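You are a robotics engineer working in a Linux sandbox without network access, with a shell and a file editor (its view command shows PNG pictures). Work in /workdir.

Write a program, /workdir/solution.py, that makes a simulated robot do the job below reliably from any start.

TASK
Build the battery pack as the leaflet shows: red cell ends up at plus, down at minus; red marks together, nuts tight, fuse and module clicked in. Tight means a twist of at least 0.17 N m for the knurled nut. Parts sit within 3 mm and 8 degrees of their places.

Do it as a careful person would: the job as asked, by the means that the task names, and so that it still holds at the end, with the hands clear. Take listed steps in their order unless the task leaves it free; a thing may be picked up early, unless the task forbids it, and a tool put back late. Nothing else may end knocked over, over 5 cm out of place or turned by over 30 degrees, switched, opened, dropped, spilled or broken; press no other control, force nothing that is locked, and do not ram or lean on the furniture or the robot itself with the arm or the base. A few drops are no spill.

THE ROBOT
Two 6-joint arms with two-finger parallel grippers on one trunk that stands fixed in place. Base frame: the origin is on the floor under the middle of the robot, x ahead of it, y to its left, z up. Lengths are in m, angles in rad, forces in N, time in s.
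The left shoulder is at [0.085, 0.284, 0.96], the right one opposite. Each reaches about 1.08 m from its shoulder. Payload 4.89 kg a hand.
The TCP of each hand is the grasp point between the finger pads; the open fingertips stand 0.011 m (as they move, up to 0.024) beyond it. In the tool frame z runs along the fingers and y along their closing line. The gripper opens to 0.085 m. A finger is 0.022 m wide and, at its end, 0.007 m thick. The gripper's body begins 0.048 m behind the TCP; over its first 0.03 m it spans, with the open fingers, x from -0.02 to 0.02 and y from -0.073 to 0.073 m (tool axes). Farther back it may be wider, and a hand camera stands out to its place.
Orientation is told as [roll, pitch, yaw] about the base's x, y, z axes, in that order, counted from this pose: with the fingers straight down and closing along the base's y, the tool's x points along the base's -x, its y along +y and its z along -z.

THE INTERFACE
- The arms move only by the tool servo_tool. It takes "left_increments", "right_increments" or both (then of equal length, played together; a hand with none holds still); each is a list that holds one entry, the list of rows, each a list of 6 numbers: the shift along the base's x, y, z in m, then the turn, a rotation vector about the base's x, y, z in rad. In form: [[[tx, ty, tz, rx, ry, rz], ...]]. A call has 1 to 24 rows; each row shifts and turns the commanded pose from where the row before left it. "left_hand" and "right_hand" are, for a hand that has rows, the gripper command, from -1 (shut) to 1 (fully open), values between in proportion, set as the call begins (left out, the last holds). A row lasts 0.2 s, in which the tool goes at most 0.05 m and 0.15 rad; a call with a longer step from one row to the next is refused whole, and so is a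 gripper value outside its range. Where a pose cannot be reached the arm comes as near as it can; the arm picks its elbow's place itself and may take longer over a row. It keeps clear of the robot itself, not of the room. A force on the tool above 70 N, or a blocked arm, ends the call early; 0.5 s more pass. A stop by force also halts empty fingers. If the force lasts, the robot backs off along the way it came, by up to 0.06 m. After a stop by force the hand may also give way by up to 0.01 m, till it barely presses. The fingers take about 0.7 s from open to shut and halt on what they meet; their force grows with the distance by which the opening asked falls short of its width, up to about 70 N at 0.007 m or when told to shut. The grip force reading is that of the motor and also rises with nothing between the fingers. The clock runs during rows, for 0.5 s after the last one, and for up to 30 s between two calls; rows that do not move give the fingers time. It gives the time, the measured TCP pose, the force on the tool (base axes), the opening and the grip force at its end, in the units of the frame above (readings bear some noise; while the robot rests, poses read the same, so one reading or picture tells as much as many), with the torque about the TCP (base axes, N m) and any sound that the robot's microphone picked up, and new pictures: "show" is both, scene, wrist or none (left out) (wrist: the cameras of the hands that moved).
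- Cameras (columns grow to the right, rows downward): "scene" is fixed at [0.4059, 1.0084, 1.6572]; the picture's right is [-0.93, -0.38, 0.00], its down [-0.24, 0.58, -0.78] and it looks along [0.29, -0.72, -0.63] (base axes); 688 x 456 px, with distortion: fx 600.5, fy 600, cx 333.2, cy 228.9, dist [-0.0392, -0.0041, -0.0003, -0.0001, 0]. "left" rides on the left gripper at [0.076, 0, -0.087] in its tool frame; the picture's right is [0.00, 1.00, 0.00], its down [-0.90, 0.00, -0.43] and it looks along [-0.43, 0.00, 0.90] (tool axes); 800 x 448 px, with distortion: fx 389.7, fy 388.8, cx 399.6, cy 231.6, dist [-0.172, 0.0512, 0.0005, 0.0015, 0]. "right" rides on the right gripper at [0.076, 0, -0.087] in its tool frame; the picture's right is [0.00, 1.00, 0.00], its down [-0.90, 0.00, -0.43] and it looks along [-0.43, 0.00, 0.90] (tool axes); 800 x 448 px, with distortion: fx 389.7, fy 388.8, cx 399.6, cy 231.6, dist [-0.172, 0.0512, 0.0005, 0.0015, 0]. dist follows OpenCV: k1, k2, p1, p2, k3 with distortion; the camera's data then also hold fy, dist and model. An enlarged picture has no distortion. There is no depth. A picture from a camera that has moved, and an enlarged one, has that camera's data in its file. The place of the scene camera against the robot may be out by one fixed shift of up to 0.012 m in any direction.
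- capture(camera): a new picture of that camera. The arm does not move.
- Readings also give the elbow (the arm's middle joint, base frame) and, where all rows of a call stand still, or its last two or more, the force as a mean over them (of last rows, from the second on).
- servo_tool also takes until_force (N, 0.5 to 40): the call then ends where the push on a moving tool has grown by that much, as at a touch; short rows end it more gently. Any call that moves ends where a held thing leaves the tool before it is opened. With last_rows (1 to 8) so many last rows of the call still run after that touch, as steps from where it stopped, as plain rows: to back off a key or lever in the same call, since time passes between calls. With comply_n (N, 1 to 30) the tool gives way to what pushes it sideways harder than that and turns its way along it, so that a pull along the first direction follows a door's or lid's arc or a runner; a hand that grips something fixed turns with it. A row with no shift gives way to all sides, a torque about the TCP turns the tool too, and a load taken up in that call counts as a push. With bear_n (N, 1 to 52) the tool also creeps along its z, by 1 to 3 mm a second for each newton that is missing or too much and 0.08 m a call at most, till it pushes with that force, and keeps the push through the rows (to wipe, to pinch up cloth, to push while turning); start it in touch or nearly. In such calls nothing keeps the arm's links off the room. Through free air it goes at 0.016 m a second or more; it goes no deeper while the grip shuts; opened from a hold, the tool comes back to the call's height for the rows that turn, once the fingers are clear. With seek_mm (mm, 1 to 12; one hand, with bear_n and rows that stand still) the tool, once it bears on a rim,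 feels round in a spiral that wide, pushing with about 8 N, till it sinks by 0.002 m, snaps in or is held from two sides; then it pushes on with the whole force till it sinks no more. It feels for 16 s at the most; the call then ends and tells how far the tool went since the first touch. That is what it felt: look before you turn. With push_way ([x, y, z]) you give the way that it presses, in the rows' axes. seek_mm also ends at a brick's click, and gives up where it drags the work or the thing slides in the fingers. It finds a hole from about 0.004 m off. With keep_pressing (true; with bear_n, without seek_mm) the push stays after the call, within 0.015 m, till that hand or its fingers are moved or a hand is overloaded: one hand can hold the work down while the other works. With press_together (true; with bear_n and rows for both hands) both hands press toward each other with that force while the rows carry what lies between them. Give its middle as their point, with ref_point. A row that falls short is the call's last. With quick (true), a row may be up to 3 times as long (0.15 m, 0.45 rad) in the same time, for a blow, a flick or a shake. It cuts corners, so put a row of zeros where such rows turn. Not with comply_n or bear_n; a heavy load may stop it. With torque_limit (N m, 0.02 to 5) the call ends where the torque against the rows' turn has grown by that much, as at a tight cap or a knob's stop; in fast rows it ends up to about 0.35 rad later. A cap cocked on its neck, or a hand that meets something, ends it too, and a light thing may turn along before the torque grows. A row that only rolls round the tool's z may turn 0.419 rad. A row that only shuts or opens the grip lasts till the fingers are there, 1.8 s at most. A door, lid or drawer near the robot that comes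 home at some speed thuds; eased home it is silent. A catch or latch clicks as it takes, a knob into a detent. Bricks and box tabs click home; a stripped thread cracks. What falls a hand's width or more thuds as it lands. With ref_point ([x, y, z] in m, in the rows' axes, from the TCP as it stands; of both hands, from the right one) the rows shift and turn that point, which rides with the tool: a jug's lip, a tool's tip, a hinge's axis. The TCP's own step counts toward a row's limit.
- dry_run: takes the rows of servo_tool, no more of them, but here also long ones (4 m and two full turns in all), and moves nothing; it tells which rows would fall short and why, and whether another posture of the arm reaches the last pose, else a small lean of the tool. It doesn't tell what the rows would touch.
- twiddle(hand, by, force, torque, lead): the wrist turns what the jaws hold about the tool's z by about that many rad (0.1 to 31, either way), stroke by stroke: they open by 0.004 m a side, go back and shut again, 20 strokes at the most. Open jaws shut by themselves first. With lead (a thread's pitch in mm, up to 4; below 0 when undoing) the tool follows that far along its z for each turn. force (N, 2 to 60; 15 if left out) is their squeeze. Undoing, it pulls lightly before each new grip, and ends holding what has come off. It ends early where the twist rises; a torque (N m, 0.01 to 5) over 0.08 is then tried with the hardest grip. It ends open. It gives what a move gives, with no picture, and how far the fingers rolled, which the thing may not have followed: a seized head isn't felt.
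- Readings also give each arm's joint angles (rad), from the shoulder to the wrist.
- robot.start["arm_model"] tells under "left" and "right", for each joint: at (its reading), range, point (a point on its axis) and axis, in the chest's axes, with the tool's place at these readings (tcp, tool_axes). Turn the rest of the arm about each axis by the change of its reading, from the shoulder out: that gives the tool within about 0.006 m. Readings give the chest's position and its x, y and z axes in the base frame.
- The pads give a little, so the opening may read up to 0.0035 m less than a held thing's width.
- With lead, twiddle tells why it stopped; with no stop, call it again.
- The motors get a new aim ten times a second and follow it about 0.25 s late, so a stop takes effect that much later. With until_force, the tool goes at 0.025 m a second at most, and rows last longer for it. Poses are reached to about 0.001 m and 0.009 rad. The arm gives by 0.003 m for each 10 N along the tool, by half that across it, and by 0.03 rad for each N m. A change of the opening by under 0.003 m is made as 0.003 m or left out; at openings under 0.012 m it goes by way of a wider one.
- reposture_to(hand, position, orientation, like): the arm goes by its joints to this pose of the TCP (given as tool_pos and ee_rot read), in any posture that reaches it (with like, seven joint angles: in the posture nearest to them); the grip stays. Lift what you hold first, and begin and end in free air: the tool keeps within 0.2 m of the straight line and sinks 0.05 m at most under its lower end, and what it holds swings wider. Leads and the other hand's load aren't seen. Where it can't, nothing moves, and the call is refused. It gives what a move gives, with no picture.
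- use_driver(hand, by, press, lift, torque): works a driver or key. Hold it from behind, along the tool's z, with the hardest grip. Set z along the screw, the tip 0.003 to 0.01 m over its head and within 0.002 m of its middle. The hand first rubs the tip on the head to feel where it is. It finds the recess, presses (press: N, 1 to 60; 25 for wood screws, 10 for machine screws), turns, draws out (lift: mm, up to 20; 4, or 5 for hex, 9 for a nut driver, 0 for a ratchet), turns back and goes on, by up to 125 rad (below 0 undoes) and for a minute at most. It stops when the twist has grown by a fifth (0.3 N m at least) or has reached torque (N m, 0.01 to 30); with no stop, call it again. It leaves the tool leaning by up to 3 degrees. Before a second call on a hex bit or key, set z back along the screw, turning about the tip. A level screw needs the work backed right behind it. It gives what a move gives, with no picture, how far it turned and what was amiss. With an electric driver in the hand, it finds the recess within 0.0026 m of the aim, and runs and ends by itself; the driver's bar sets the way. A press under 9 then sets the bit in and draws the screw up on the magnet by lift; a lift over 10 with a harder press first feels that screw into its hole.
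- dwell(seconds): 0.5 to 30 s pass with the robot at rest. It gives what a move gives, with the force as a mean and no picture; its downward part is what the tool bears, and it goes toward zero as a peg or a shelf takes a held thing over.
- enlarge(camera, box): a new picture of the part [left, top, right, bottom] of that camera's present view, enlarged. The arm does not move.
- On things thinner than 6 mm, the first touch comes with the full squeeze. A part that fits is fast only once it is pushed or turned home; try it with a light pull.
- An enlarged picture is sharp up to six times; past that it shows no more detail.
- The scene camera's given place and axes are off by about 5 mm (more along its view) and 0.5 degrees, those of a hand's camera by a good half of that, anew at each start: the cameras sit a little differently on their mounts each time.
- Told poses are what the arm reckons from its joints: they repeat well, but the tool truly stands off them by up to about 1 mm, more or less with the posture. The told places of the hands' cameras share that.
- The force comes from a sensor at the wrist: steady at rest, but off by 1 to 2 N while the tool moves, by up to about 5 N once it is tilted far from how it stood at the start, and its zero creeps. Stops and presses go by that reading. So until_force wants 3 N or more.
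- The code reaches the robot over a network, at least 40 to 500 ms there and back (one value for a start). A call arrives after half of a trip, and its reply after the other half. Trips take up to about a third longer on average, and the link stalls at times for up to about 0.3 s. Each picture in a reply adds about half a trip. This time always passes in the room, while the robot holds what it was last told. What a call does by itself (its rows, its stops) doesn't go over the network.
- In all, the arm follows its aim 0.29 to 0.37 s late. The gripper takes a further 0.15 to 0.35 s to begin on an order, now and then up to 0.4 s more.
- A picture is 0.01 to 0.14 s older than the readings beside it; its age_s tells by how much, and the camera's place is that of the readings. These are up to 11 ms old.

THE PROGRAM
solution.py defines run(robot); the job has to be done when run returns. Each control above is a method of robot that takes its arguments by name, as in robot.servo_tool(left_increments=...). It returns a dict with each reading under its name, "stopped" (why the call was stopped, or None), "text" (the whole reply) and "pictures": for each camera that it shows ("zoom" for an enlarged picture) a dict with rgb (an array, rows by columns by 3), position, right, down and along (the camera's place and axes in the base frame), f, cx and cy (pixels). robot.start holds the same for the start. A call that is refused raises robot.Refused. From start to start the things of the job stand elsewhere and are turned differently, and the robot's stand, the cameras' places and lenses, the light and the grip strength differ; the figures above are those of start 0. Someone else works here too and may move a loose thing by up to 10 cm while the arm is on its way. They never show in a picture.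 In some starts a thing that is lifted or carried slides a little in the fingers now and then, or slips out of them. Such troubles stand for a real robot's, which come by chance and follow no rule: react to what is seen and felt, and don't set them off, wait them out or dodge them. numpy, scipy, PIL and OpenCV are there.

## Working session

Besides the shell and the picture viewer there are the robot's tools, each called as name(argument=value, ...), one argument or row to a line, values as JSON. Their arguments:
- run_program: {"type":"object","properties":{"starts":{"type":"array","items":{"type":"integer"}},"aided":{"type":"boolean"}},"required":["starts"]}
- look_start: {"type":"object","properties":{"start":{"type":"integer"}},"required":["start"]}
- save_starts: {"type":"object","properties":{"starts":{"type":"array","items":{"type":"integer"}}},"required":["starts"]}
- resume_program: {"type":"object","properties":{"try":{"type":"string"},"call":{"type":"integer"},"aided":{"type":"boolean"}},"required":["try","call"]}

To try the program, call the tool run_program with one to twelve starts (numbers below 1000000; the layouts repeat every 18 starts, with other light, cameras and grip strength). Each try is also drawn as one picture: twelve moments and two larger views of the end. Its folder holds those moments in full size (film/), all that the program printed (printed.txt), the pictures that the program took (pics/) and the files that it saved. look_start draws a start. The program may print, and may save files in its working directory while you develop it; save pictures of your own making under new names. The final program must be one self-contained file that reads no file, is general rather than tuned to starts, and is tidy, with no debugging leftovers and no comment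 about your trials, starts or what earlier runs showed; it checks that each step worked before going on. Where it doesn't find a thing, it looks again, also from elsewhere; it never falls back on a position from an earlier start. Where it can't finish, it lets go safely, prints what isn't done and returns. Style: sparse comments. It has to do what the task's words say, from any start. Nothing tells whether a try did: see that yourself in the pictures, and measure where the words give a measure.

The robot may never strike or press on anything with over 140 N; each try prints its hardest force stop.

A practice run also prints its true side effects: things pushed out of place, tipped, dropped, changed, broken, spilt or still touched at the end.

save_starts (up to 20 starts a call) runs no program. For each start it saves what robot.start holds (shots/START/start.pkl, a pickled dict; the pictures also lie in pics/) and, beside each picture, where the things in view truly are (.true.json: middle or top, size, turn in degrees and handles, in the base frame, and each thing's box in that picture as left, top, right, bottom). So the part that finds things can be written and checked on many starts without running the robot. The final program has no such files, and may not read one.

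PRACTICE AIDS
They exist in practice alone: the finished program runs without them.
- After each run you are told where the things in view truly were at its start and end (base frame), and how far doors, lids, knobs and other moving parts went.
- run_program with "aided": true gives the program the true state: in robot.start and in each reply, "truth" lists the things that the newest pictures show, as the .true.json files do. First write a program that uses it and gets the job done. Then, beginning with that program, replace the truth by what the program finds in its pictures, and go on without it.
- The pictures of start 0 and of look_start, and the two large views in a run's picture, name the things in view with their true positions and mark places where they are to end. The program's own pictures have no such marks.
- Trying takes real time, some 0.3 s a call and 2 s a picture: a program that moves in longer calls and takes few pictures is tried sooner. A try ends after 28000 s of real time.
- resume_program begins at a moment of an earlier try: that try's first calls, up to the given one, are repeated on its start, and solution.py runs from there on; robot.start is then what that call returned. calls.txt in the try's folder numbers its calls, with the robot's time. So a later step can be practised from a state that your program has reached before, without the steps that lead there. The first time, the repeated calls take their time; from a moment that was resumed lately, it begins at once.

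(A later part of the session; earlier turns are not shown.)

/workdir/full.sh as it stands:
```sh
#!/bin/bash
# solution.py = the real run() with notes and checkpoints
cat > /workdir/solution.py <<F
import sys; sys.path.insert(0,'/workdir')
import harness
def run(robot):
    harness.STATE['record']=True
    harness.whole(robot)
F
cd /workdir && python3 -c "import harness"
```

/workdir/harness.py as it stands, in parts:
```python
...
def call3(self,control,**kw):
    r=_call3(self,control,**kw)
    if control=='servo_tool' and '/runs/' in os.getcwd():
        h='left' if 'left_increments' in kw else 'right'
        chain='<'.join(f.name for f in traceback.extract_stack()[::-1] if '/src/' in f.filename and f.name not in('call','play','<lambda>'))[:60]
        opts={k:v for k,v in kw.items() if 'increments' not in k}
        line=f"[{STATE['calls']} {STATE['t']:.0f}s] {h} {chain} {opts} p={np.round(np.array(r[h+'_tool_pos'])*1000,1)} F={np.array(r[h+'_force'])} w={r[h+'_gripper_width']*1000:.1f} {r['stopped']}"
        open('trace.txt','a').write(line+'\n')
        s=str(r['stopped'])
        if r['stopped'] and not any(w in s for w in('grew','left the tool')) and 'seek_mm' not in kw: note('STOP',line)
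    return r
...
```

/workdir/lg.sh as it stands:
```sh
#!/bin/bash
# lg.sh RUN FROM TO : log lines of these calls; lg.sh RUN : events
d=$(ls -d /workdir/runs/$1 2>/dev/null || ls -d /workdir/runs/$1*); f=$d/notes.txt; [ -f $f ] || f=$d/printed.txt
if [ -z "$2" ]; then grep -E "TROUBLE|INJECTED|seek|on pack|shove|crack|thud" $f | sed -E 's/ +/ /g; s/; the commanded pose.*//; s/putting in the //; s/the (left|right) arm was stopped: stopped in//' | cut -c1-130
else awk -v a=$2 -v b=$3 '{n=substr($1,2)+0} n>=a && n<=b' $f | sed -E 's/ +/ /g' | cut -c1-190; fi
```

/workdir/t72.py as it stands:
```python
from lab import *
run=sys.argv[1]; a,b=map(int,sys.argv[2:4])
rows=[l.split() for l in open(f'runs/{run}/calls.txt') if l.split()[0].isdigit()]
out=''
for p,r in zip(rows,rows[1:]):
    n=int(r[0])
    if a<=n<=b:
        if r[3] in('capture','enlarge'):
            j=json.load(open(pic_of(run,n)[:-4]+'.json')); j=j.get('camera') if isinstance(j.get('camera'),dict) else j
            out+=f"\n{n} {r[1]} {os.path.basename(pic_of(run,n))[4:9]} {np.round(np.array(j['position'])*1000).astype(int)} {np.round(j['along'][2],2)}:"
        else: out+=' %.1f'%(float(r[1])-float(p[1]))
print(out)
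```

```bash
cd /workdir && python3 t72.py 053_start197 540 616 | cut -c1-420; python3 t72.py 054_start197 570 670 | cut -c1-420; python3 t72.py 053_start198 720 954 | cut -c1-330
```

```text
540 1305.8 right [ 856 -159  954] -0.9: 2.9 1.7 1.6 1.5 1.7 1.5 5.9 6.3 2.1 1.5 4.1 1.7 1.7 1.7 1.9 4.7 2.2 1.5 4.1 1.8 4.3 1.7 1.4 4.1 1.6 1.7 1.7 1.9 4.5 2.4 1.5 4.1 1.6 1.7 1.8 1.9 4.5 2.1 1.6 4.1 1.7 1.8 4.6 1.7 1.4 4.2 1.7 1.8 6.3 4.7 2.3 1.6 4.2 1.9 6.6 4.7 1.7 1.4 4.1 1.9 6.3 4.6 2.2 1.5 4.3 1.9 6.1 4.6 2.0 3.6 5.3 2.5 1.7 1.9 2.9 2.8
 2.2 5.3 1.7 2.4
574 1406.0 right [ 699 -209  979] -0.91: 5.3
576 1411.7 right [ 618 -199  919] -0.9: 2.6 3.3 2.4 1.6 6.3 1.3
583 1429.7 right [ 857 -158  995] -0.9: 2.6 1.7 1.7 2.8
588 1438.9 right [ 855 -158  953] -0.9: 3.0 1.7 1.7 1.5 1.7 1.4 5.9 4.8 1.7 1.5 4.2 1.7 1.7 1.7 1.9 4.6 2.2 1.5 4.2 1.7 1.9 4.8 1.7 1.6 4.2 1.7 1.7 1.6 2.0 4.5 1.7 1.4 4.2 1.8 1.6 1.7 1.9 4.5 1.6 1.4 4.1 1.9 4.7 1.7 1.5 4.1 1.7 1.8 6.3 4.7 2.4 1.5 4.3 1.8 6.4 4.7 1.8 1.5 4.1 1.6 1.8 1.7 2.0 6.3 4.7 2.3 1.4 4.1 1.9 6.2 4.6 2.0 3.7 5.5 2.5 1.7 1.9 2.8 2.8
668 1659.6 zoom. [ 691 -147 1044] -0.9: 5.7
670 1665.6 zoom. [ 827  -66 1044] -0.9:
 1.6 5.5 2.4 1.2 4.0 1.4 1.4 1.5 1.6 4.9 1.6 1.3 1.2 1.4 1.2 1.3 1.2 1.5 1.6
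739 1761.2 left. [762  50 997] -0.9: 8.6 3.3
742 1773.2 right [553  88 899] -0.81: 2.3 3.2 2.3 1.5 4.0
748 1786.6 right [ 696 -289  944] -1.0: 1.9 3.8 1.5 1.5
753 1795.4 right [ 695 -290  930] -1.0: 3.4
755 1799.0 right [ 627 -301  918] -0.9: 1.7 3.2 2.3 1.6 6.1
761 1814.0 right [908 -52 996] -0.9: 2.5 2.7
764 1819.3 right [906 -52 954] -0.9: 2.7 1.4 1.4 1.3 1.3 1.2 5.7 4.4 2.8 1.3 3.8 1.5 1.4 1.5 1.7 4.3 1.3 1.2 3.9 1.4 1.5 1.4 1.7 4.9 1.8 1.3 3.8 1.5 1.7 5.4 1.5 1.2 3.9 1.4 1.4 1.5 1.7 4.5 1.9 1.2 3.9 1.4 1.5 1.6 4.3 1.8 1.2 4.1 1.4 1.6 1.4 1.7 4.6 1.6 1.3 1.2 1.2 1.3 1.2 1.2 1.3 1.3 1.2 1.3 1.2 1.3 1.9 1.6
833 1960.8 right [ 790 -114  998] -0.9: 7.4
835 1968.3 left. [776 169 942] -1.0: 2.2 3.0 2.2 1.5 4.6 2.7
842 1984.7 left. [739  96 973] -1.0: 1.8 4.7 1.4 2.2
847 1994.9 left. [740  95 970] -1.0: 3.1
849 1998.2 left. [739 180 937] -0.83: 2.2 3.1 2.3 1.3 5.9
855 2013.2 left. [704  39 961] -0.57: 2.4 1.5 1.4 2.5
860 2021.1 left. [703  39 922] -0.57: 5.4
862 2026.7 zoom. [ 893 -195 1011] -0.64: 4.1 1.9 1.4 1.5 1.4 1.4 1.2 3.2 3.3 1.4 1.5
874 2049.2 left. [699  41 938] -0.53: 7.4 4.6
877 2061.4 right [ 741 -135  913] -0.9: 1.6 3.2 2.3 1.5 4.7
883 2074.9 right [ 628 -320  914] -0.91: 2.0 3.2 1.5 1.8
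888 2083.5 right [ 637 -321  916] -0.96: 4.5
890 2088.2 right [ 701 -387  935] -0.82: 2.2 3.1 2.3 1.3 2.4 1.3 3.1 3.0
899 2107.1 zoom. [ 741    1 1053] -0.9: 4.4
901 2111.7 zoom. [ 833 -138 1022] -0.76: 5.8
903 2117.7 zoom. [ 764  119 1022] -0.76: 3.5
905 2121.4 zoom. [ 833    3 1074] -1.0: 5.3 3.0
908 2129.9 left. [ 764  478 1084] -0.9: 1.9
910 2131.9 left. [ 654  478 1084] -0.9: 2.3
912 2134.4 left. [ 653  298 1084] -0.9: 1.9
914 2136.4 left. [ 764  299 1084] -0.9: 2.1
916 2138.7 left. [ 763  119 1084] -0.9: 2.0
918 2140.8 left. [ 653  119 1084] -0.9: 3.7 4.0
921 2148.7 right [ 656  -61 1083] -0.9: 1.9
923 2150.7 right [ 767  -62 1084] -0.9: 2.3
925 2153.1 right [ 766 -241 1084] -0.9: 2.0
927 2155.2 right [ 656 -241 1084] -0.9: 6.7
929 2162.0 right [ 718 -356  936] -0.83: 2.2 3.3 2.1 1.5 5.8
935 2177.0 right [707   0 972] -0.56: 2.8 1.4 1.5 2.4
940 2185.2 _righ [710   0 951] -0.63: 5.5
942 2190.9 _zoom [ 890  232 1015] -0.64: 4.1 2.2 1.4 1.4 1.3 3.2 3.2 1.9 1.7
952 2211.5 _righ [703   2 946] -0.51: 1.7 4.7
```

```bash
cd /workdir && sed -n '546,550p' runs/053_start197/calls.txt; cat > solution.py <<'E'
def run(robot):
    print(robot.start.get('text'))
E
```

```text
546 1316.7 s servo_tool
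547 1322.6 s servo_tool
548 1328.9 s servo_tool
549 1331.0 s servo_tool
550 1332.5 s servo_tool
```

resume_program(
  try="053_start197",
  call=548,
)

```text
start 197: the program ran to its end; ended at 1329 s after 0 calls; force stops 0; side effects: pack nut0 is still touched; picture: runs/056_start197/film.png
truly, at the start (base frame, m): battery cell middle [0.657, 0.288, 0.785], turned -55.0 degrees; battery cell middle [0.65, 0.185, 0.785], turned -90.0 degrees; battery cell middle [0.623, 0.074, 0.785], turned -111.0 degrees; battery cell middle [0.648, 0.032, 0.785], turned 0.0 degrees; battery cell middle [0.704, 0.282, 0.785], turned -15.0 degrees; battery cell middle [0.723, 0.16, 0.785], turned 95.0 degrees; battery cell middle [0.729, 0.113, 0.785], turned -45.0 degrees; battery cell middle [0.734, 0.035, 0.785], turned 123.0 degrees; nylon sleeve middle [0.61, 0.203, 0.763], turned 140.0 degrees; side guard middle [0.861, -0.245, 0.788], turned -90.0 degrees; nylon sleeve middle [0.826, 0.059, 0.763], turned -125.0 degrees; side guard middle [0.861, -0.375, 0.788], turned -90.0 degrees; cell spacer middle [0.784, -0.353, 0.767], turned 87.0 degrees; contact plate middle [0.668, -0.31, 0.768], turned -90.0 degrees; knurled nut middle [0.797, 0.312, 0.751], turned 171.0 degrees; knurled nut middle [0.608, 0.268, 0.756], turned 165.0 degrees
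truly, at the end (base frame, m): side guard middle [0.82, -0.079, 0.789], turned -90.0 degrees; contact plate middle [0.78, -0.08, 0.834], turned -90.0 degrees; knurled nut middle [0.781, -0.148, 0.835], turned 166.0 degrees; knurled nut middle [0.781, -0.012, 0.835], turned 132.0 degrees; blade fuse middle [0.626, -0.156, 0.755], turned -118.0 degrees; balance module middle [0.684, -0.094, 0.756], turned -160.0 degrees; cell holder middle [0.781, -0.08, 0.793], turned -90.0 degrees; battery project board middle [0.795, -0.08, 0.753], turned -90.0 degrees; battery leaflet middle [1.111, -0.065, 0.873], turned -92.0 degrees; quad project board middle [0.787, -0.1, 0.508], turned -90.0 degrees
t: 1328.9
left_tool_pos: [0.48, 0.4603, 1.0296]
left_ee_rot: [0.0, 0.002, -0.003]
left_force: [0.7, -0.4, 0.6]
left_torque: [0.06, 0.1, 0.0]
left_gripper_width: 0.0852
left_grasp_force: 0.0
left_joint angles: [-0.417, -0.18, 0.0, 2.026, 1.843, 1.573, -0.421]
left_elbow: [-0.0071, 0.3829, 1.378]
right_tool_pos: [0.7808, -0.148, 0.8552]
right_ee_rot: [0.009, -0.012, -2.616]
right_force: [-3.3, 0.0, 3.2]
right_torque: [0.02, 0.01, 0.0]
right_gripper_width: 0.0223
right_grasp_force: 24.3
right_joint angles: [0.19, 0.796, 0.0, 1.194, 1.979, 1.583, 2.806]
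right_elbow: [0.3571, -0.3559, 1.2568]
right joints allow a turn about the tool's z of: [0.175, -5.76]
chest position: [-0.0001, 0.0002, 0.9599]
chest axes: [[1.0, 0.0, 0.0001], [0.0, 1.0, 0.0], [-0.0001, 0.0, 1.0]]
```

```bash
cd /workdir && python3 build.py go
```

```text
undefined: set()
never used: set()
2214 lines; longest 155
```

```bash
cd /workdir && cat runs/054*/trace.txt | sed -E 's/.* w=[0-9.]+ //; s/row [0-9]+/row N/; s/\((left|right) hand\)//' | sort | uniq -c | sort -rn | cut -c1-260; grep -c STOP runs/054*/notes.txt; grep "changed by" runs/054*/trace.txt | sed -E 's/.*(\] [a-z]+ [a-z_<]{0,30}).*F=(\[[^]]*\]).*/\1 \2/' | tr -s ' ' | awk '{print $3}' | sort | uniq -c
```

```text
   1281 None
     19 stopped in row N : the force on the tool changed by as much as was asked; the commanded pose now lies on the row's line, as far along as the tool got
      4 stopped in row N : the torque grew by the amount asked; the commanded pose is now the measured one
      3 stopped in row N : the held thing left the tool; the commanded pose is now the measured one
      1 stopped in row N : it sank and bears again, or is held from two sides; the commanded pose is now the measured one
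runs/054_start197/notes.txt:11
runs/054_start198/notes.txt:8
      5 feel<press<is_home<attempt<per
      1 feel<put_aside<let_go<attempt<
      7 feel<set_down<bring<attempt<pe
      2 feel<sink<install<bring<attemp
      4 feel<start_thread<install<brin
```

```bash
cd /workdir && sed -i "s/('grew','left the tool')/('grew','left the tool','changed by as much')/" harness.py && ./full.sh
```

```text
(no output)
```

run_program(
  starts=[215,216,201,203,214,200],
)

```text
start 215: the program ran to its end; ended at 3053 s after 1519 calls; force stops 0; side effects: none; picture: runs/057_start215/film.png
truly, at the start (base frame, m): battery cell middle [0.657, 0.288, 0.785], turned -55.0 degrees; battery cell middle [0.65, 0.185, 0.785], turned -90.0 degrees; battery cell middle [0.623, 0.074, 0.785], turned -111.0 degrees; battery cell middle [0.648, 0.032, 0.785], turned 0.0 degrees; battery cell middle [0.704, 0.282, 0.785], turned -15.0 degrees; battery cell middle [0.723, 0.16, 0.785], turned 95.0 degrees; battery cell middle [0.729, 0.112, 0.785], turned -45.0 degrees; battery cell middle [0.734, 0.035, 0.785], turned 123.0 degrees; nylon sleeve middle [0.61, 0.203, 0.763], turned 140.0 degrees; side guard middle [0.861, -0.245, 0.788], turned -90.0 degrees; nylon sleeve middle [0.826, 0.059, 0.763], turned -125.0 degrees; side guard middle [0.861, -0.375, 0.788], turned -90.0 degrees; cell spacer middle [0.784, -0.354, 0.767], turned 86.0 degrees; contact plate middle [0.668, -0.31, 0.768], turned -90.0 degrees; knurled nut middle [0.797, 0.311, 0.751], turned 171.0 degrees; knurled nut middle [0.608, 0.268, 0.756], turned 165.0 degrees
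truly, at the end (base frame, m): battery cell middle [0.758, -0.119, 0.789], turned -24.0 degrees; battery cell middle [0.802, -0.12, 0.789], turned -133.0 degrees; side guard middle [0.739, -0.081, 0.789], turned -90.0 degrees; nylon sleeve middle [0.78, -0.149, 0.791], turned -81.0 degrees; cell spacer middle [0.779, -0.08, 0.814], turned -90.0 degrees; contact plate middle [0.779, -0.08, 0.834], turned -90.0 degrees; knurled nut middle [0.779, -0.148, 0.835], turned -1.0 degrees; knurled nut middle [0.78, -0.012, 0.835], turned 63.0 degrees; blade fuse middle [0.779, -0.059, 0.848], turned 90.0 degrees; balance module middle [0.735, -0.304, 0.767], turned 87.0 degrees
While putting in the cell at x 22, y 13: the right arm was stopped: stopped in row 3 (right hand): the held thing left the tool; the commanded pose is now the measured one.
While putting in the cell at x -22, y 39: the left arm was stopped: stopped in row 3 (left hand): the held thing left the tool; the commanded pose is now the measured one.
While putting in the nut at y -68: the nut does not bite and is to be turned over.
While putting in the nut at y -68: the fingers missed the nut.
While putting in the nut at y -68: the fingers missed the nut.
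While putting in the module: the right arm was stopped: stopped in row 10 (right hand): the held thing left the tool; the commanded pose is now the measured one.
While putting in the module: no module was found.
While putting in the module: no module was found.
While putting in the module: no module was found.
While putting in the module: no module was found.
While putting in the module: no module was found.
While putting in the module: no module was found.
While putting in the module: no module was found.
While putting in the module: no module was found.
While putting in the module: no module was found.
Gave up putting in the module.
Not done: module.

start 216: the program ran to its end; ended at 1583 s after 683 calls; force stops 0; side effects: none; picture: runs/057_start216/film.png
truly, at the start (base frame, m): battery cell middle [0.7, 0.34, 0.785], turned -115.0 degrees; battery cell middle [0.7, 0.285, 0.785], turned -90.0 degrees; battery cell middle [0.677, 0.211, 0.785], turned 82.0 degrees; battery cell middle [0.738, 0.097, 0.785], turned -156.0 degrees; battery cell middle [0.778, 0.365, 0.785], turned 163.0 degrees; battery cell middle [0.76, 0.285, 0.785], turned -65.0 degrees; battery cell middle [0.76, 0.23, 0.785], turned -115.0 degrees; battery cell middle [0.76, 0.175, 0.785], turned -90.0 degrees; nylon sleeve middle [0.712, 0.409, 0.753], turned 157.0 degrees; side guard middle [0.911, -0.145, 0.788], turned -90.0 degrees; nylon sleeve middle [0.754, -0.013, 0.763], turned 175.0 degrees; side guard middle [0.911, -0.275, 0.788], turned -90.0 degrees; cell spacer middle [0.819, -0.269, 0.766], turned -92.0 degrees; contact plate middle [0.718, -0.21, 0.768], turned -90.0 degrees; knurled nut middle [0.648, 0.089, 0.752], turned 131.0 degrees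; knurled nut middle [0.847, 0.207, 0.756], turned -17.0 degrees
truly, at the end (base frame, m): battery cell middle [0.852, 0.059, 0.789], turned -149.0 degrees; nylon sleeve middle [0.83, 0.088, 0.791], turned 142.0 degrees; side guard middle [0.79, 0.021, 0.789], turned -90.0 degrees; cell spacer middle [0.829, 0.02, 0.814], turned 90.0 degrees; contact plate middle [0.829, 0.02, 0.834], turned -91.0 degrees; knurled nut middle [0.829, -0.048, 0.835], turned 84.0 degrees; knurled nut middle [0.83, 0.088, 0.835], turned -109.0 degrees; blade fuse middle [0.829, 0.041, 0.849], turned 90.0 degrees; balance module middle [0.829, 0.001, 0.854], turned 91.0 degrees
While putting in the spacer: the fingers missed the spacer.
The battery pack is built.

start 201: the program ran to its end; ended at 1731 s after 791 calls; force stops 0; side effects: none; picture: runs/057_start201/film.png
truly, at the start (base frame, m): battery cell middle [0.656, 0.376, 0.785], turned 0.0 degrees; battery cell middle [0.7, 0.335, 0.785], turned -90.0 degrees; battery cell middle [0.7, 0.28, 0.785], turned -65.0 degrees; battery cell middle [0.721, 0.242, 0.785], turned 178.0 degrees; battery cell middle [0.771, 0.426, 0.785], turned -10.0 degrees; battery cell middle [0.76, 0.335, 0.785], turned -65.0 degrees; battery cell middle [0.76, 0.28, 0.785], turned -115.0 degrees; battery cell middle [0.759, 0.197, 0.785], turned -74.0 degrees; nylon sleeve middle [0.866, 0.358, 0.763], turned 37.0 degrees; side guard middle [0.911, -0.095, 0.788], turned -90.0 degrees; nylon sleeve middle [0.656, 0.17, 0.763], turned -146.0 degrees; side guard middle [0.911, -0.225, 0.788], turned -90.0 degrees; cell spacer middle [0.835, -0.16, 0.768], turned -90.0 degrees; contact plate middle [0.715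, -0.128, 0.768], turned 99.0 degrees; knurled nut middle [0.882, 0.47, 0.751], turned 177.0 degrees; knurled nut middle [0.706, 0.156, 0.756], turned -162.0 degrees
truly, at the end (base frame, m): battery cell middle [0.852, 0.031, 0.789], turned 164.0 degrees; battery cell middle [0.808, 0.031, 0.789], turned -111.0 degrees; battery cell middle [0.808, 0.109, 0.789], turned -149.0 degrees; nylon sleeve middle [0.83, 0.002, 0.791], turned 52.0 degrees; side guard middle [0.87, 0.07, 0.789], turned -90.0 degrees; nylon sleeve middle [0.831, 0.138, 0.791], turned -131.0 degrees; side guard middle [0.79, 0.07, 0.789], turned -90.0 degrees; cell spacer middle [0.83, 0.07, 0.814], turned -90.0 degrees; contact plate middle [0.83, 0.07, 0.834], turned -90.0 degrees; knurled nut middle [0.83, 0.002, 0.835], turned -20.0 degrees; knurled nut middle [0.831, 0.138, 0.835], turned 171.0 degrees; blade fuse middle [0.83, 0.091, 0.849], turned 91.0 degrees; balance module middle [0.83, 0.05, 0.854], turned 90.0 degrees
While putting in the cell at x 22, y -13: the left arm was stopped: stopped in row 3 (left hand): the held thing left the tool; the commanded pose is now the measured one.
While putting in the contact plate: the left arm was stopped: stopped in row 12 (left hand): the held thing left the tool; the commanded pose is now the measured one.
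While putting in the fuse: no fuse was found.
The battery pack is built.

start 203: the program ran to its end; ended at 1351 s after 659 calls; force stops 0; side effects: none; picture: runs/057_start203/film.png
truly, at the start (base frame, m): battery cell middle [0.681, 0.347, 0.785], turned 86.0 degrees; battery cell middle [0.614, 0.248, 0.785], turned 162.0 degrees; battery cell middle [0.672, 0.221, 0.785], turned 43.0 degrees; battery cell middle [0.687, 0.087, 0.785], turned 106.0 degrees; battery cell middle [0.736, 0.292, 0.785], turned 125.0 degrees; battery cell middle [0.735, 0.241, 0.785], turned 89.0 degrees; battery cell middle [0.734, 0.167, 0.785], turned -95.0 degrees; battery cell middle [0.71, 0.125, 0.785], turned -90.0 degrees; nylon sleeve middle [0.828, 0.18, 0.763], turned 24.0 degrees; side guard middle [0.861, -0.195, 0.788], turned -90.0 degrees; nylon sleeve middle [0.613, 0.067, 0.763], turned 24.0 degrees; side guard middle [0.861, -0.325, 0.788], turned -90.0 degrees; cell spacer middle [0.785, -0.26, 0.768], turned -90.0 degrees; contact plate middle [0.678, -0.229, 0.768], turned 86.0 degrees; knurled nut middle [0.598, 0.175, 0.752], turned -162.0 degrees; knurled nut middle [0.702, 0.038, 0.756], turned 22.0 degrees
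truly, at the end (base frame, m): battery cell middle [0.757, -0.068, 0.789], turned -10.0 degrees; battery cell middle [0.801, -0.068, 0.789], turned -59.0 degrees; nylon sleeve middle [0.779, -0.097, 0.791], turned -28.0 degrees; side guard middle [0.82, -0.029, 0.789], turned -90.0 degrees; side guard middle [0.74, -0.029, 0.789], turned 90.0 degrees; cell spacer middle [0.78, -0.029, 0.814], turned -90.0 degrees; contact plate middle [0.779, -0.029, 0.834], turned -90.0 degrees; knurled nut middle [0.78, -0.097, 0.835], turned 135.0 degrees; knurled nut middle [0.78, 0.039, 0.835], turned -52.0 degrees; blade fuse middle [0.78, -0.008, 0.849], turned 90.0 degrees; balance module middle [0.78, -0.048, 0.854], turned 90.0 degrees
While putting in the sleeve at y -68: the fingers missed the sleeve.
The battery pack is built.

start 214: the program ran to its end; ended at 1495 s after 733 calls; force stops 0; side effects: none; picture: runs/057_start214/film.png
truly, at the start (base frame, m): battery cell middle [0.76, 0.494, 0.75], turned 1.0 degrees; battery cell middle [0.764, 0.365, 0.785], turned -144.0 degrees; battery cell middle [0.709, 0.344, 0.785], turned 93.0 degrees; battery cell middle [0.75, 0.225, 0.785], turned -115.0 degrees; battery cell middle [0.81, 0.421, 0.785], turned -145.0 degrees; battery cell middle [0.84, 0.371, 0.785], turned -56.0 degrees; battery cell middle [0.81, 0.28, 0.785], turned -115.0 degrees; battery cell middle [0.833, 0.207, 0.785], turned -85.0 degrees; nylon sleeve middle [0.711, 0.139, 0.763], turned -60.0 degrees; side guard middle [0.961, -0.095, 0.788], turned -90.0 degrees; nylon sleeve middle [0.749, 0.075, 0.763], turned 41.0 degrees; side guard middle [0.961, -0.225, 0.788], turned -90.0 degrees; cell spacer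 middle [0.885, -0.16, 0.768], turned -90.0 degrees; contact plate middle [0.768, -0.16, 0.768], turned -90.0 degrees; knurled nut middle [0.714, 0.098, 0.756], turned 110.0 degrees; knurled nut middle [0.895, 0.459, 0.751], turned 47.0 degrees
truly, at the end (base frame, m): battery cell middle [0.903, 0.11, 0.789], turned -146.0 degrees; battery cell middle [0.858, 0.109, 0.789], turned -160.0 degrees; nylon sleeve middle [0.881, 0.138, 0.791], turned -45.0 degrees; side guard middle [0.841, 0.07, 0.789], turned -90.0 degrees; side guard middle [0.92, 0.07, 0.789], turned -90.0 degrees; cell spacer middle [0.881, 0.07, 0.814], turned -90.0 degrees; contact plate middle [0.88, 0.07, 0.834], turned -90.0 degrees; knurled nut middle [0.881, 0.138, 0.835], turned 38.0 degrees; knurled nut middle [0.881, 0.002, 0.835], turned -132.0 degrees; blade fuse middle [0.88, 0.092, 0.849], turned 90.0 degrees; balance module middle [0.881, 0.052, 0.854], turned 90.0 degrees
While putting in the module: the module is not where it was.
While putting in the module: there is no free way for the right arm.
The battery pack is built.

start 200: the program ran to its end; ended at 1518 s after 671 calls; force stops 0; side effects: none; picture: runs/057_start200/film.png
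truly, at the start (base frame, m): battery cell middle [0.644, 0.228, 0.785], turned -25.0 degrees; battery cell middle [0.608, 0.167, 0.785], turned 22.0 degrees; battery cell middle [0.636, 0.05, 0.785], turned -148.0 degrees; battery cell middle [0.629, -0.006, 0.785], turned -61.0 degrees; battery cell middle [0.74, 0.184, 0.785], turned -148.0 degrees; battery cell middle [0.71, 0.135, 0.785], turned -65.0 degrees; battery cell middle [0.71, 0.08, 0.785], turned -115.0 degrees; battery cell middle [0.678, 0.025, 0.785], turned -13.0 degrees; nylon sleeve middle [0.809, 0.248, 0.763], turned 133.0 degrees; side guard middle [0.861, -0.295, 0.788], turned -90.0 degrees; nylon sleeve middle [0.615, -0.133, 0.763], turned -169.0 degrees; side guard middle [0.861, -0.425, 0.788], turned -90.0 degrees; cell spacer middle [0.792, -0.345, 0.768], turned 99.0 degrees; contact plate middle [0.654, -0.358, 0.768], turned -77.0 degrees; knurled nut middle [0.823, 0.192, 0.756], turned -75.0 degrees; knurled nut middle [0.614, 0.097, 0.756], turned 149.0 degrees
truly, at the end (base frame, m): battery cell middle [0.758, -0.169, 0.789], turned 12.0 degrees; nylon sleeve middle [0.78, -0.063, 0.791], turned 176.0 degrees; side guard middle [0.74, -0.131, 0.789], turned 90.0 degrees; cell spacer middle [0.78, -0.131, 0.814], turned -90.0 degrees; contact plate middle [0.78, -0.131, 0.834], turned -90.0 degrees; knurled nut middle [0.781, -0.199, 0.835], turned 179.0 degrees; knurled nut middle [0.781, -0.063, 0.835], turned 74.0 degrees; blade fuse middle [0.78, -0.11, 0.849], turned 91.0 degrees; balance module middle [0.78, -0.15, 0.854], turned 90.0 degrees
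While putting in the nut at y -68: the nut is not where it was.
The battery pack is built.
```

```bash
cd /workdir; grep -h STOP runs/057*/notes.txt | cut -c1-250; ./lg.sh 057_start215 | tail -14; n=$(grep "TROUBLE putting in the module the right" runs/057_start215/notes.txt | head -1 | sed -E 's/^\[([0-9]+).*/\1/'); ./lg.sh 057_start215 $((n-14)) $((n+75)); sed -n 1,282p src/35_find.py
```

```text
[1286 2630s] on pack module 0 False
[1286 2630s] TROUBLE module no module was found
[1315 2682s] on pack module 0 False
[1344 2736s] on pack module 0 False
[1344 2736s] TROUBLE module no module was found
[1373 2789s] on pack module 0 False
[1402 2840s] on pack module 0 False
[1402 2840s] TROUBLE module no module was found
[1431 2892s] on pack module 0 False
[1460 2946s] on pack module 0 False
[1460 2946s] TROUBLE module no module was found
[1489 2995s] on pack module 0 False
[1518 3048s] on pack module 0 False
[1518 3048s] TROUBLE module no module was found
[982 2084s] pack 0.91 [-0.9 -0.3 -0.1 0.1 0. -1.1]
[982 2084s] seated 0.61 [ 0. 0.1 0.9 -3.2 -0.5 -0.2]
[985 2091s] press touch [ 0. -0.3 1.4 5. 5. -2. ] [1.7 0.7 1.7]
[986 2094s] SOUND {'heard': 'snap'}
[986 2094s] bear 50 [ 0.8 0.2 -2.3 3. -12. 0. ] [-0.1 -0.8 50.1] snap 
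[987 2097s] bear 4 [-0.6 -0.2 0.7 -5. 23. 0. ] [0.5 0.2 4.2] None 
[987 2097s] pressed [ 0.8 -0.1 -0.9 8. -7. -2. ]
[988 2099s] CHECKPOINT fuse
[988 2099s] plan module 0.6864,-0.1040,0.7561/90/109 18.04 ((right 90 48 0.00) (right 90 58 0.00)) 0.7490,-0.4003,0.7562/90/60
[990 2104s] confirm module 0.82 [-0.3 0.2 -0. -2.7 -0.2 1. ]
[993 2110s] closed 43.90 43.1 [0.8 0.7 0.2]
[995 2114s] SOUND {'heard': 'thud'}
[995 2114s] FOLLOW 11 [ 0.1 -2.8 -57.1 -1.7 -3. -9.5] [-15.2 59.3 146.8 205.8 156.6 36.1] [-15.5 66.3 151.8 218.1 156.7 36.7] [ 0.2 1. -0.2] right joints allow a turn about the tool's z of: 
[995 2114s] TROUBLE putting in the module the right arm was stopped: stopped in row 10 (right hand): the held thing left the tool; the commanded pose is now the measured one
[1025 2163s] on pack module 0 False
[1025 2163s] survey ()
[1054 2216s] on pack module 0 False
[1054 2216s] survey ()
[1054 2216s] TROUBLE putting in the module no module was found


# ---------------------------------------------------------------- finding things

HUES = {'red': (-2, 13, 0.42), 'orange': (24, 13, 0.5), 'yellow': (53, 14, 0.47), 'green': (135, 36, 0.26),
        'blue': (222, 16, 0.55), 'purple': (268, 26, 0.27)}


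def ramp(values, middle, width):
    return np.clip((values - middle) / width + 0.5, 0, 1)


def colour_map(view, colour):
    if colour not in view.maps:
        if colour == 'any colour':
            result = np.max([colour_map(view, hue) for hue in HUES], 0)
        elif colour == 'cell':
            result = cv2.morphologyEx(np.maximum(colour_map(view, 'green'), colour_map(view, 'red')), cv2.MORPH_CLOSE, np.ones((7, 7)))
        else:
            hue, saturation, value = cv2.split(cv2.cvtColor(view.smooth / 255, cv2.COLOR_RGB2HSV))
            if colour in HUES:
                middle, half, least = HUES[colour]
                result = ramp(-np.abs((hue - middle + 180) % 360 - 180), -half, 6) * ramp(saturation, least, 0.14) * ramp(value, 0.14, 0.08)
            elif colour == 'dark':
                result = ramp(-value, -0.45, 0.15) * ramp(-saturation * value, -0.13, 0.06)
            else:
                result = ramp(value, 0.5, 0.25) * ramp(-saturation, -0.16 if colour == 'pale' else -0.25, 0.1)
            result = np.rint(255 * result).astype(np.uint8)
        view.maps[colour] = result
    return view.maps[colour]


def colour_at(view, colour, pixels):
    if colour.startswith('not '):
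        return 1 - colour_at(view, colour[4:], pixels)
    return sample(colour_map(view, colour), pixels) / 255


def uncovered(view, things, margin=3):
    """1 where the picture shows none of these things, nor the fingers."""
    free = np.ones(view.rgb.shape[:2], np.uint8)
    for pieces, pose in [*view.blockers, *things]:
        for piece in pieces:
            points = apply(pose, piece.points)
            points = points[(points - view.eye) @ view.pose[:3, 2] > 0.01]
            if piece.planes is not None and len(points) > 2:
                cv2.fillConvexPoly(free, cv2.convexHull(np.clip(view.project(points), -4000, 4000).astype(np.int32)), 0)
    return cv2.erode(free, np.ones((2 * margin + 1,) * 2, np.uint8))


def level_at(pack, point):
    x, y, _ = np.moveaxis(apply(inverse(pack), point) / MM, -1, 0)
    on_board = (x > BOARD[0][0]) & (x < BOARD[0][1]) & (y > BOARD[1][0]) & (y < BOARD[1][1])
    return pack[2, 3] + np.where(on_board, MAT, TABLE) * MM


class Survey:
    """Pictures of a stretch of the bench, laid over each other on a level grid."""

    def __init__(self, views, ground, step, known=()):
        self.views, self.ground, self.step = views, ground, step
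        self.across = unit(ground[1, 0] - ground[0, 0]), unit(ground[0, 1] - ground[0, 0])
        self.free = [uncovered(view, known) for view in views]
        self.layers = {}

    @classmethod
    def over(cls, views, pack, xs, ys, step, known=()):
        x, y = np.meshgrid(np.arange(*xs, step), np.arange(*ys, step), indexing='ij')
        ground = apply(pack, np.stack([x, y, 0 * x], -1))
        ground[..., 2] = level_at(pack, ground)
        return cls(views, ground, step, known)

    def sights(self, height):
        """For each picture the spots that it shows at this height, their pixels and their weights."""
        if height not in self.layers:
            points = self.ground + Z * height
            self.layers[height] = []
            for view, free in zip(self.views, self.free):
                pixels = view.project(points).astype(np.float32)
                shown = view.inside(pixels) & (sample(free, pixels) > 0)
                to = points[shown] - view.eye
                self.layers[height].append((view, shown, pixels[shown], ((to[:, 2] ** 2 / (to ** 2).sum(1)) ** 2).astype(np.float32)))
        return self.layers[height]

    def blend(self, height, read, least_weight):
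        total, weights = np.zeros((2, *self.ground.shape[:2]), np.float32)
        for view, shown, pixels, weight in self.sights(height):
            if len(pixels):
                total[shown] += read(view, pixels) * weight
                weights[shown] += weight
        return total / (weights + least_weight)

    def layer(self, colour, height):
        height = round(height / (4 * MM)) * 4 * MM
        if (colour, height) not in self.layers:
            self.layers[colour, height] = self.blend(height, lambda view, pixels: colour_at(view, colour, pixels), 0.02)
        return self.layers[colour, height]

    def proposals(self, part, count):
        """The likeliest poses of a coloured part, the best for each spot and way of lying."""
        found = []
        for lie in part.rests:
            upright = abs(lie[2, 2]) > 0.9
            first = apply(lie, part.probes[0][1])
            spots = np.argwhere(ndimage.maximum_filter(self.layer(part.probes[0][0], first[:, 2].mean()) > 0.4,
                                                       2 * int(np.hypot(*first.T[:2]).min() / self.step) + 5))
            if not len(spots):
                continue
            yaws = [0] if part.round and upright else range(0, 360, 6 if part.radius > 0.05 else 12)
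            scores = np.ones((len(yaws), len(spots)))
            for row, yaw in enumerate(yaws):
                for colour, points in part.probes:
                    total = 0
                    for point in apply(turn(Z, yaw) @ lie, points):
                        at = np.clip(spots + np.rint([point @ way / self.step for way in self.across]).astype(int), 0, np.array(self.ground.shape[:2]) - 1)
                        total = total + self.layer(colour, point[2])[at[:, 0], at[:, 1]]
                    scores[row] *= 0.1 + 0.9 * total / len(points)
            best = scores.max(0) ** (2 / len(part.probes))
            for _ in range(count):
                k = best.argmax()
                if best[k] < 0.3:
                    break
                found.append((best[k], shift(*self.ground[tuple(spots[k])]) @ turn(Z, yaws[scores[:, k].argmax()]) @ lie))
                best[np.linalg.norm(spots - spots[k], axis=1) * self.step < max(0.5 * part.radius, 0.016)] = 0
        return sorted(found, key=lambda entry: -entry[0])

    def oddities(self, count):
        """Spots with sharp, curved edges that no known thing accounts for, in each picture that shows them."""
        energy = {}
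        for view, free in zip(self.views, self.free):
            picture = np.log(view.smooth + 60)
            sharp = picture - cv2.GaussianBlur(picture, (0, 0), 3)
            du, dv = (np.clip(cv2.Sobel(sharp, -1, *order) / 8, -0.04, 0.04) * free[..., None] for order in ((1, 0), (0, 1)))
            width = 5 * MM / view.pixel_size(view.on_level(view.middle, self.ground[0, 0, 2]))
            uu, uv, vv = (cv2.GaussianBlur((a * b).mean(2), (0, 0), width) for a, b in ((du, du), (du, dv), (dv, dv)))
            energy[view] = np.maximum((uu + vv) / 2 - np.hypot((uu - vv) / 2, uv), 0) ** 0.25
        odd = np.max([self.blend(height * MM, lambda view, pixels: sample(energy[view], pixels), 0.1) for height in (8, 20)], 0)
        odd = ndimage.gaussian_filter(100 * odd ** 2, 3 * MM / self.step)
        peaks = np.argwhere((odd == ndimage.maximum_filter(odd, int(20 * MM / self.step))) & (odd > 0.1))
        peaks = sorted(peaks, key=lambda at: -odd[tuple(at)])[:count]
        return [(odd[tuple(at)], self.ground[tuple(at)]) for at in peaks]


def best_views(views, point, count, others=()):
    near = point + np.array([[0, 0, 0], [8, 8, 0], [8, -8, 0], [-8, 8, 0], [-8, -8, 0]]) * MM
    worth = [view.shows(near, others).mean() ** 2 * unit(view.eye - point)[2] / view.pixel_size(point) for view in views]
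    return [views[k] for k in np.argsort(worth)[::-1][:count] if worth[k] > 0.3 * max(worth) > 0]


def coloured(part, pose, views, others=()):
    """The share of the part's coloured contour that has the right colour on its inner side."""
    shares = {}
    for view in views:
        points, normals, index = outline(part.pieces, pose, view, others)
        for i in np.unique(index):
            if part.pieces[i].colour in HUES:
                pixels = view.project(apply(pose, points[index == i])) - normals[index == i] * 2 * MM / view.pixel_size(pose[:3, 3])
                shares.setdefault(part.pieces[i].colour, []).extend(colour_at(view, part.pieces[i].colour, pixels))
    return np.mean([np.mean(values) for values in shares.values()]) if shares else 0.0


def nearby(things, point, reach=0.16):
    return [(pieces, pose) for pieces, pose in things if np.linalg.norm(pose[:3, 3] - point) < reach or pieces is FITTINGS.pieces]


def likeness(part, pose, quality, views, others):
    return np.sqrt(quality * coloured(part, pose, views, others)) if part.probes else quality


def search(part, guess, views, rises, others):
    """The best fit near a guess that may be off by a centimetre, by some turn and by these heights: (likeness, pose)."""
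    def shown(pose):
        return sum(len(outline(part.pieces, pose, view, others)[0]) for view in views) + 1

    def support(fits):
        return max(quality * shown(pose) for pose, quality in fits)

    spread = 3, 3, 3 if len(views) > 1 else 1, 3, 3, 5
    offsets = np.array(grid_of(np.arange(-9, 9.1), np.arange(-9, 9.1), rises)) * MM
    yaws = [0] if part.round and abs(guess[2, 2]) > 0.99 else np.arange(-4, 5) * (0.025 if part.radius > 0.05 else 0.06)
    scanned = [scan(part.pieces, nudge(guess, np.r_[np.zeros(5), yaw]), views, offsets, others) for yaw in yaws]
    fits = [fit(part.pieces, start, views, spread, reach * MM, others=others)
            for start, reach in ((guess, 4.5), (max(scanned, key=lambda entry: entry[0])[1], 2.5))]
    for other in part.lookalikes:
        turned = [fit(part.pieces, pose @ other, views, spread, 2 * MM, others=others) for pose, _ in fits]
        if support(turned) > 1.12 * support(fits):
            fits = turned
    most = max(shown(pose) for pose, _ in fits)
    return max(((likeness(part, pose, quality * shown(pose) / most, views, others), pose) for pose, quality in fits), key=lambda entry: entry[0])


def tipped(part, worth, pose, views, others):
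    """Improves a middling find by tipping it, for a part that leans on something: (likeness, pose)."""
    offsets = np.array(grid_of(np.arange(-9, 9.1), np.arange(-9, 9.1), (-4, 0, 4, 8))) * MM
    while 0.3 < worth < 0.65:
        guesses = [scan(part.pieces, nudge(pose, np.r_[0, 0, 0, 0.16 * np.cos(way), 0.16 * np.sin(way), 0]), views, offsets, others)
                   for way in np.arange(8) * np.pi / 4]
        fits = [fit(part.pieces, guess, views, (3, 3, 3, 5, 5, 5), 3 * MM, others=others)
                for _, guess in sorted(guesses, key=lambda entry: -entry[0])[:3]]
        better, leaning = max(((likeness(part, *entry, views, others), entry[0]) for entry in fits), key=lambda entry: entry[0])
        if better < worth + 0.05:
            break
        worth, pose = better, leaning
    return worth, pose


def is_known(part, pose, known):
    return any(pieces is part.pieces and distance(pose, other) < 0.014 for pieces, other in known)


def recognise(part, survey, count, known=()):
    """Up to count poses of a coloured part that the pictures bear out, besides the known ones."""
    tried = []
    for _, guess in survey.proposals(part, count + 3 + sum(pieces is part.pieces for pieces, _ in known)):
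        if is_known(part, guess, known) or any(worth > 0.6 and overlap(part, guess, part, pose) for worth, pose in tried):
            continue
        others = nearby(known, guess[:3, 3])
        views = best_views(survey.views, guess[:3, 3], 3, others)
        if views:
            worth, pose = tipped(part, *search(part, guess, views, (-10, -5, 0, 5, 10), others), views, others)
            if max(view.shows(apply(pose, part.cloud[::5]), others).mean() for view in views) > 0.5:
                tried.append((worth, pose))
    kept = []
    for worth, pose in sorted(tried, key=lambda entry: -entry[0]):
        if worth > 0.45 and not is_known(part, pose, known) and not any(overlap(part, pose, part, other) for _, other in kept):
            kept.append((worth, pose))
    return kept[:count]


def overlap(part, pose, other, other_pose, depth=1.2 * MM):
    if distance(pose, other_pose) > part.radius + other.radius:
        return False
    points = apply(inverse(other_pose) @ pose, np.vstack([part.cloud, part.cloud * 0.5]))
    return distance(pose, other_pose) < 0.012 or any(piece.planes is not None and piece.gap(points).min() < -depth for piece in other.pieces)


def edge_field(view, point):
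    """For each pixel the cosine and sine of twice its edge's direction; zero where there is no edge."""
    width = max(round(0.7 * MM / view.pixel_size(point)), 1)
    if width not in view.maps:
        picture = cv2.GaussianBlur(view.smooth, (0, 0), 0.8 * np.sqrt(width ** 2 - 0.99))
        du, dv = (cv2.Sobel(picture, -1, *order) * width / 8 for order in ((1, 0), (0, 1)))
        uu, uv, vv = ((a * b).mean(2) for a, b in ((du, du), (du, dv), (dv, dv)))
        usual = cv2.blur(uu + vv, (6 * width + 1,) * 2)
        view.maps[width] = np.dstack([uu - vv, 2 * uv]) / (0.5 * (uu + vv) + usual + 8)[..., None]
    return view.maps[width]


def scan(pieces, guess, views, offsets, others=()):
    """The offset of the guess at which its contours lie best on the pictures' edges: (score, pose)."""
    scores, count = np.zeros(len(offsets)), 20
    for view in views:
        points, normals, _ = outline(pieces, guess, view, others)
        if len(points):
            moves = view.project(guess[:3, 3] + offsets) - view.project(guess[:3, 3])
            field = sample(edge_field(view, guess[:3, 3]), view.project(apply(guess, points)) + moves[:, None])
            scores += field[..., 0] @ (normals[:, 0] ** 2 - normals[:, 1] ** 2) + field[..., 1] @ (2 * normals[:, 0] * normals[:, 1])
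            count += len(points)
    return scores.max() / count, shift(*offsets[scores.argmax()]) @ guess


def colourless(part, pose, views):
    points = apply(pose, part.cloud)
    return 1 - np.mean([colour_at(view, 'any colour', view.project(points)).mean() for view in views])


def identify(ground, views, others=(), parts=PLAIN):
    """Which of the plain round parts lies at this spot, and how: (quality, part, pose)."""
    tried = [(0.0, NUT, shift(*ground))]
    for part in parts if views else ():
        for lie in part.rests:
            tilt = angle(lie[:3, 2], Z)
            yaws = [0] if tilt < 1 else range(90, 270, 15) if tilt > 89 else range(0, 360, 30)
            across = np.arange(-1, 1.01, 0.125) * max(10 * MM, 1.1 * lie[2, 3] if tilt < 89 else part.radius)
            offsets = np.array(grid_of(across, across, np.array((-2, 1, 4) if tilt > 89 else (0, 2) if tilt < 1 else (-7, -3, 1, 5)) * MM))
            scanned = [scan(part.pieces, shift(*ground) @ turn(Z, yaw) @ lie, views, offsets, others) for yaw in yaws]
            for _, guess in sorted(scanned, key=lambda entry: -entry[0])[:2]:
                pose, quality = fit(part.pieces, guess, views, (3, 3, 3, 10, 10, 10), 2.5 * MM, others=others)
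                edges = max(scan(part.pieces, pose, views, np.zeros((1, 3)), others)[0], 0)
                tried.append((np.sqrt(quality * edges) * min(1.4 * colourless(part, pose, views), 1), part, pose))
    return max(tried, key=lambda entry: entry[0])
```

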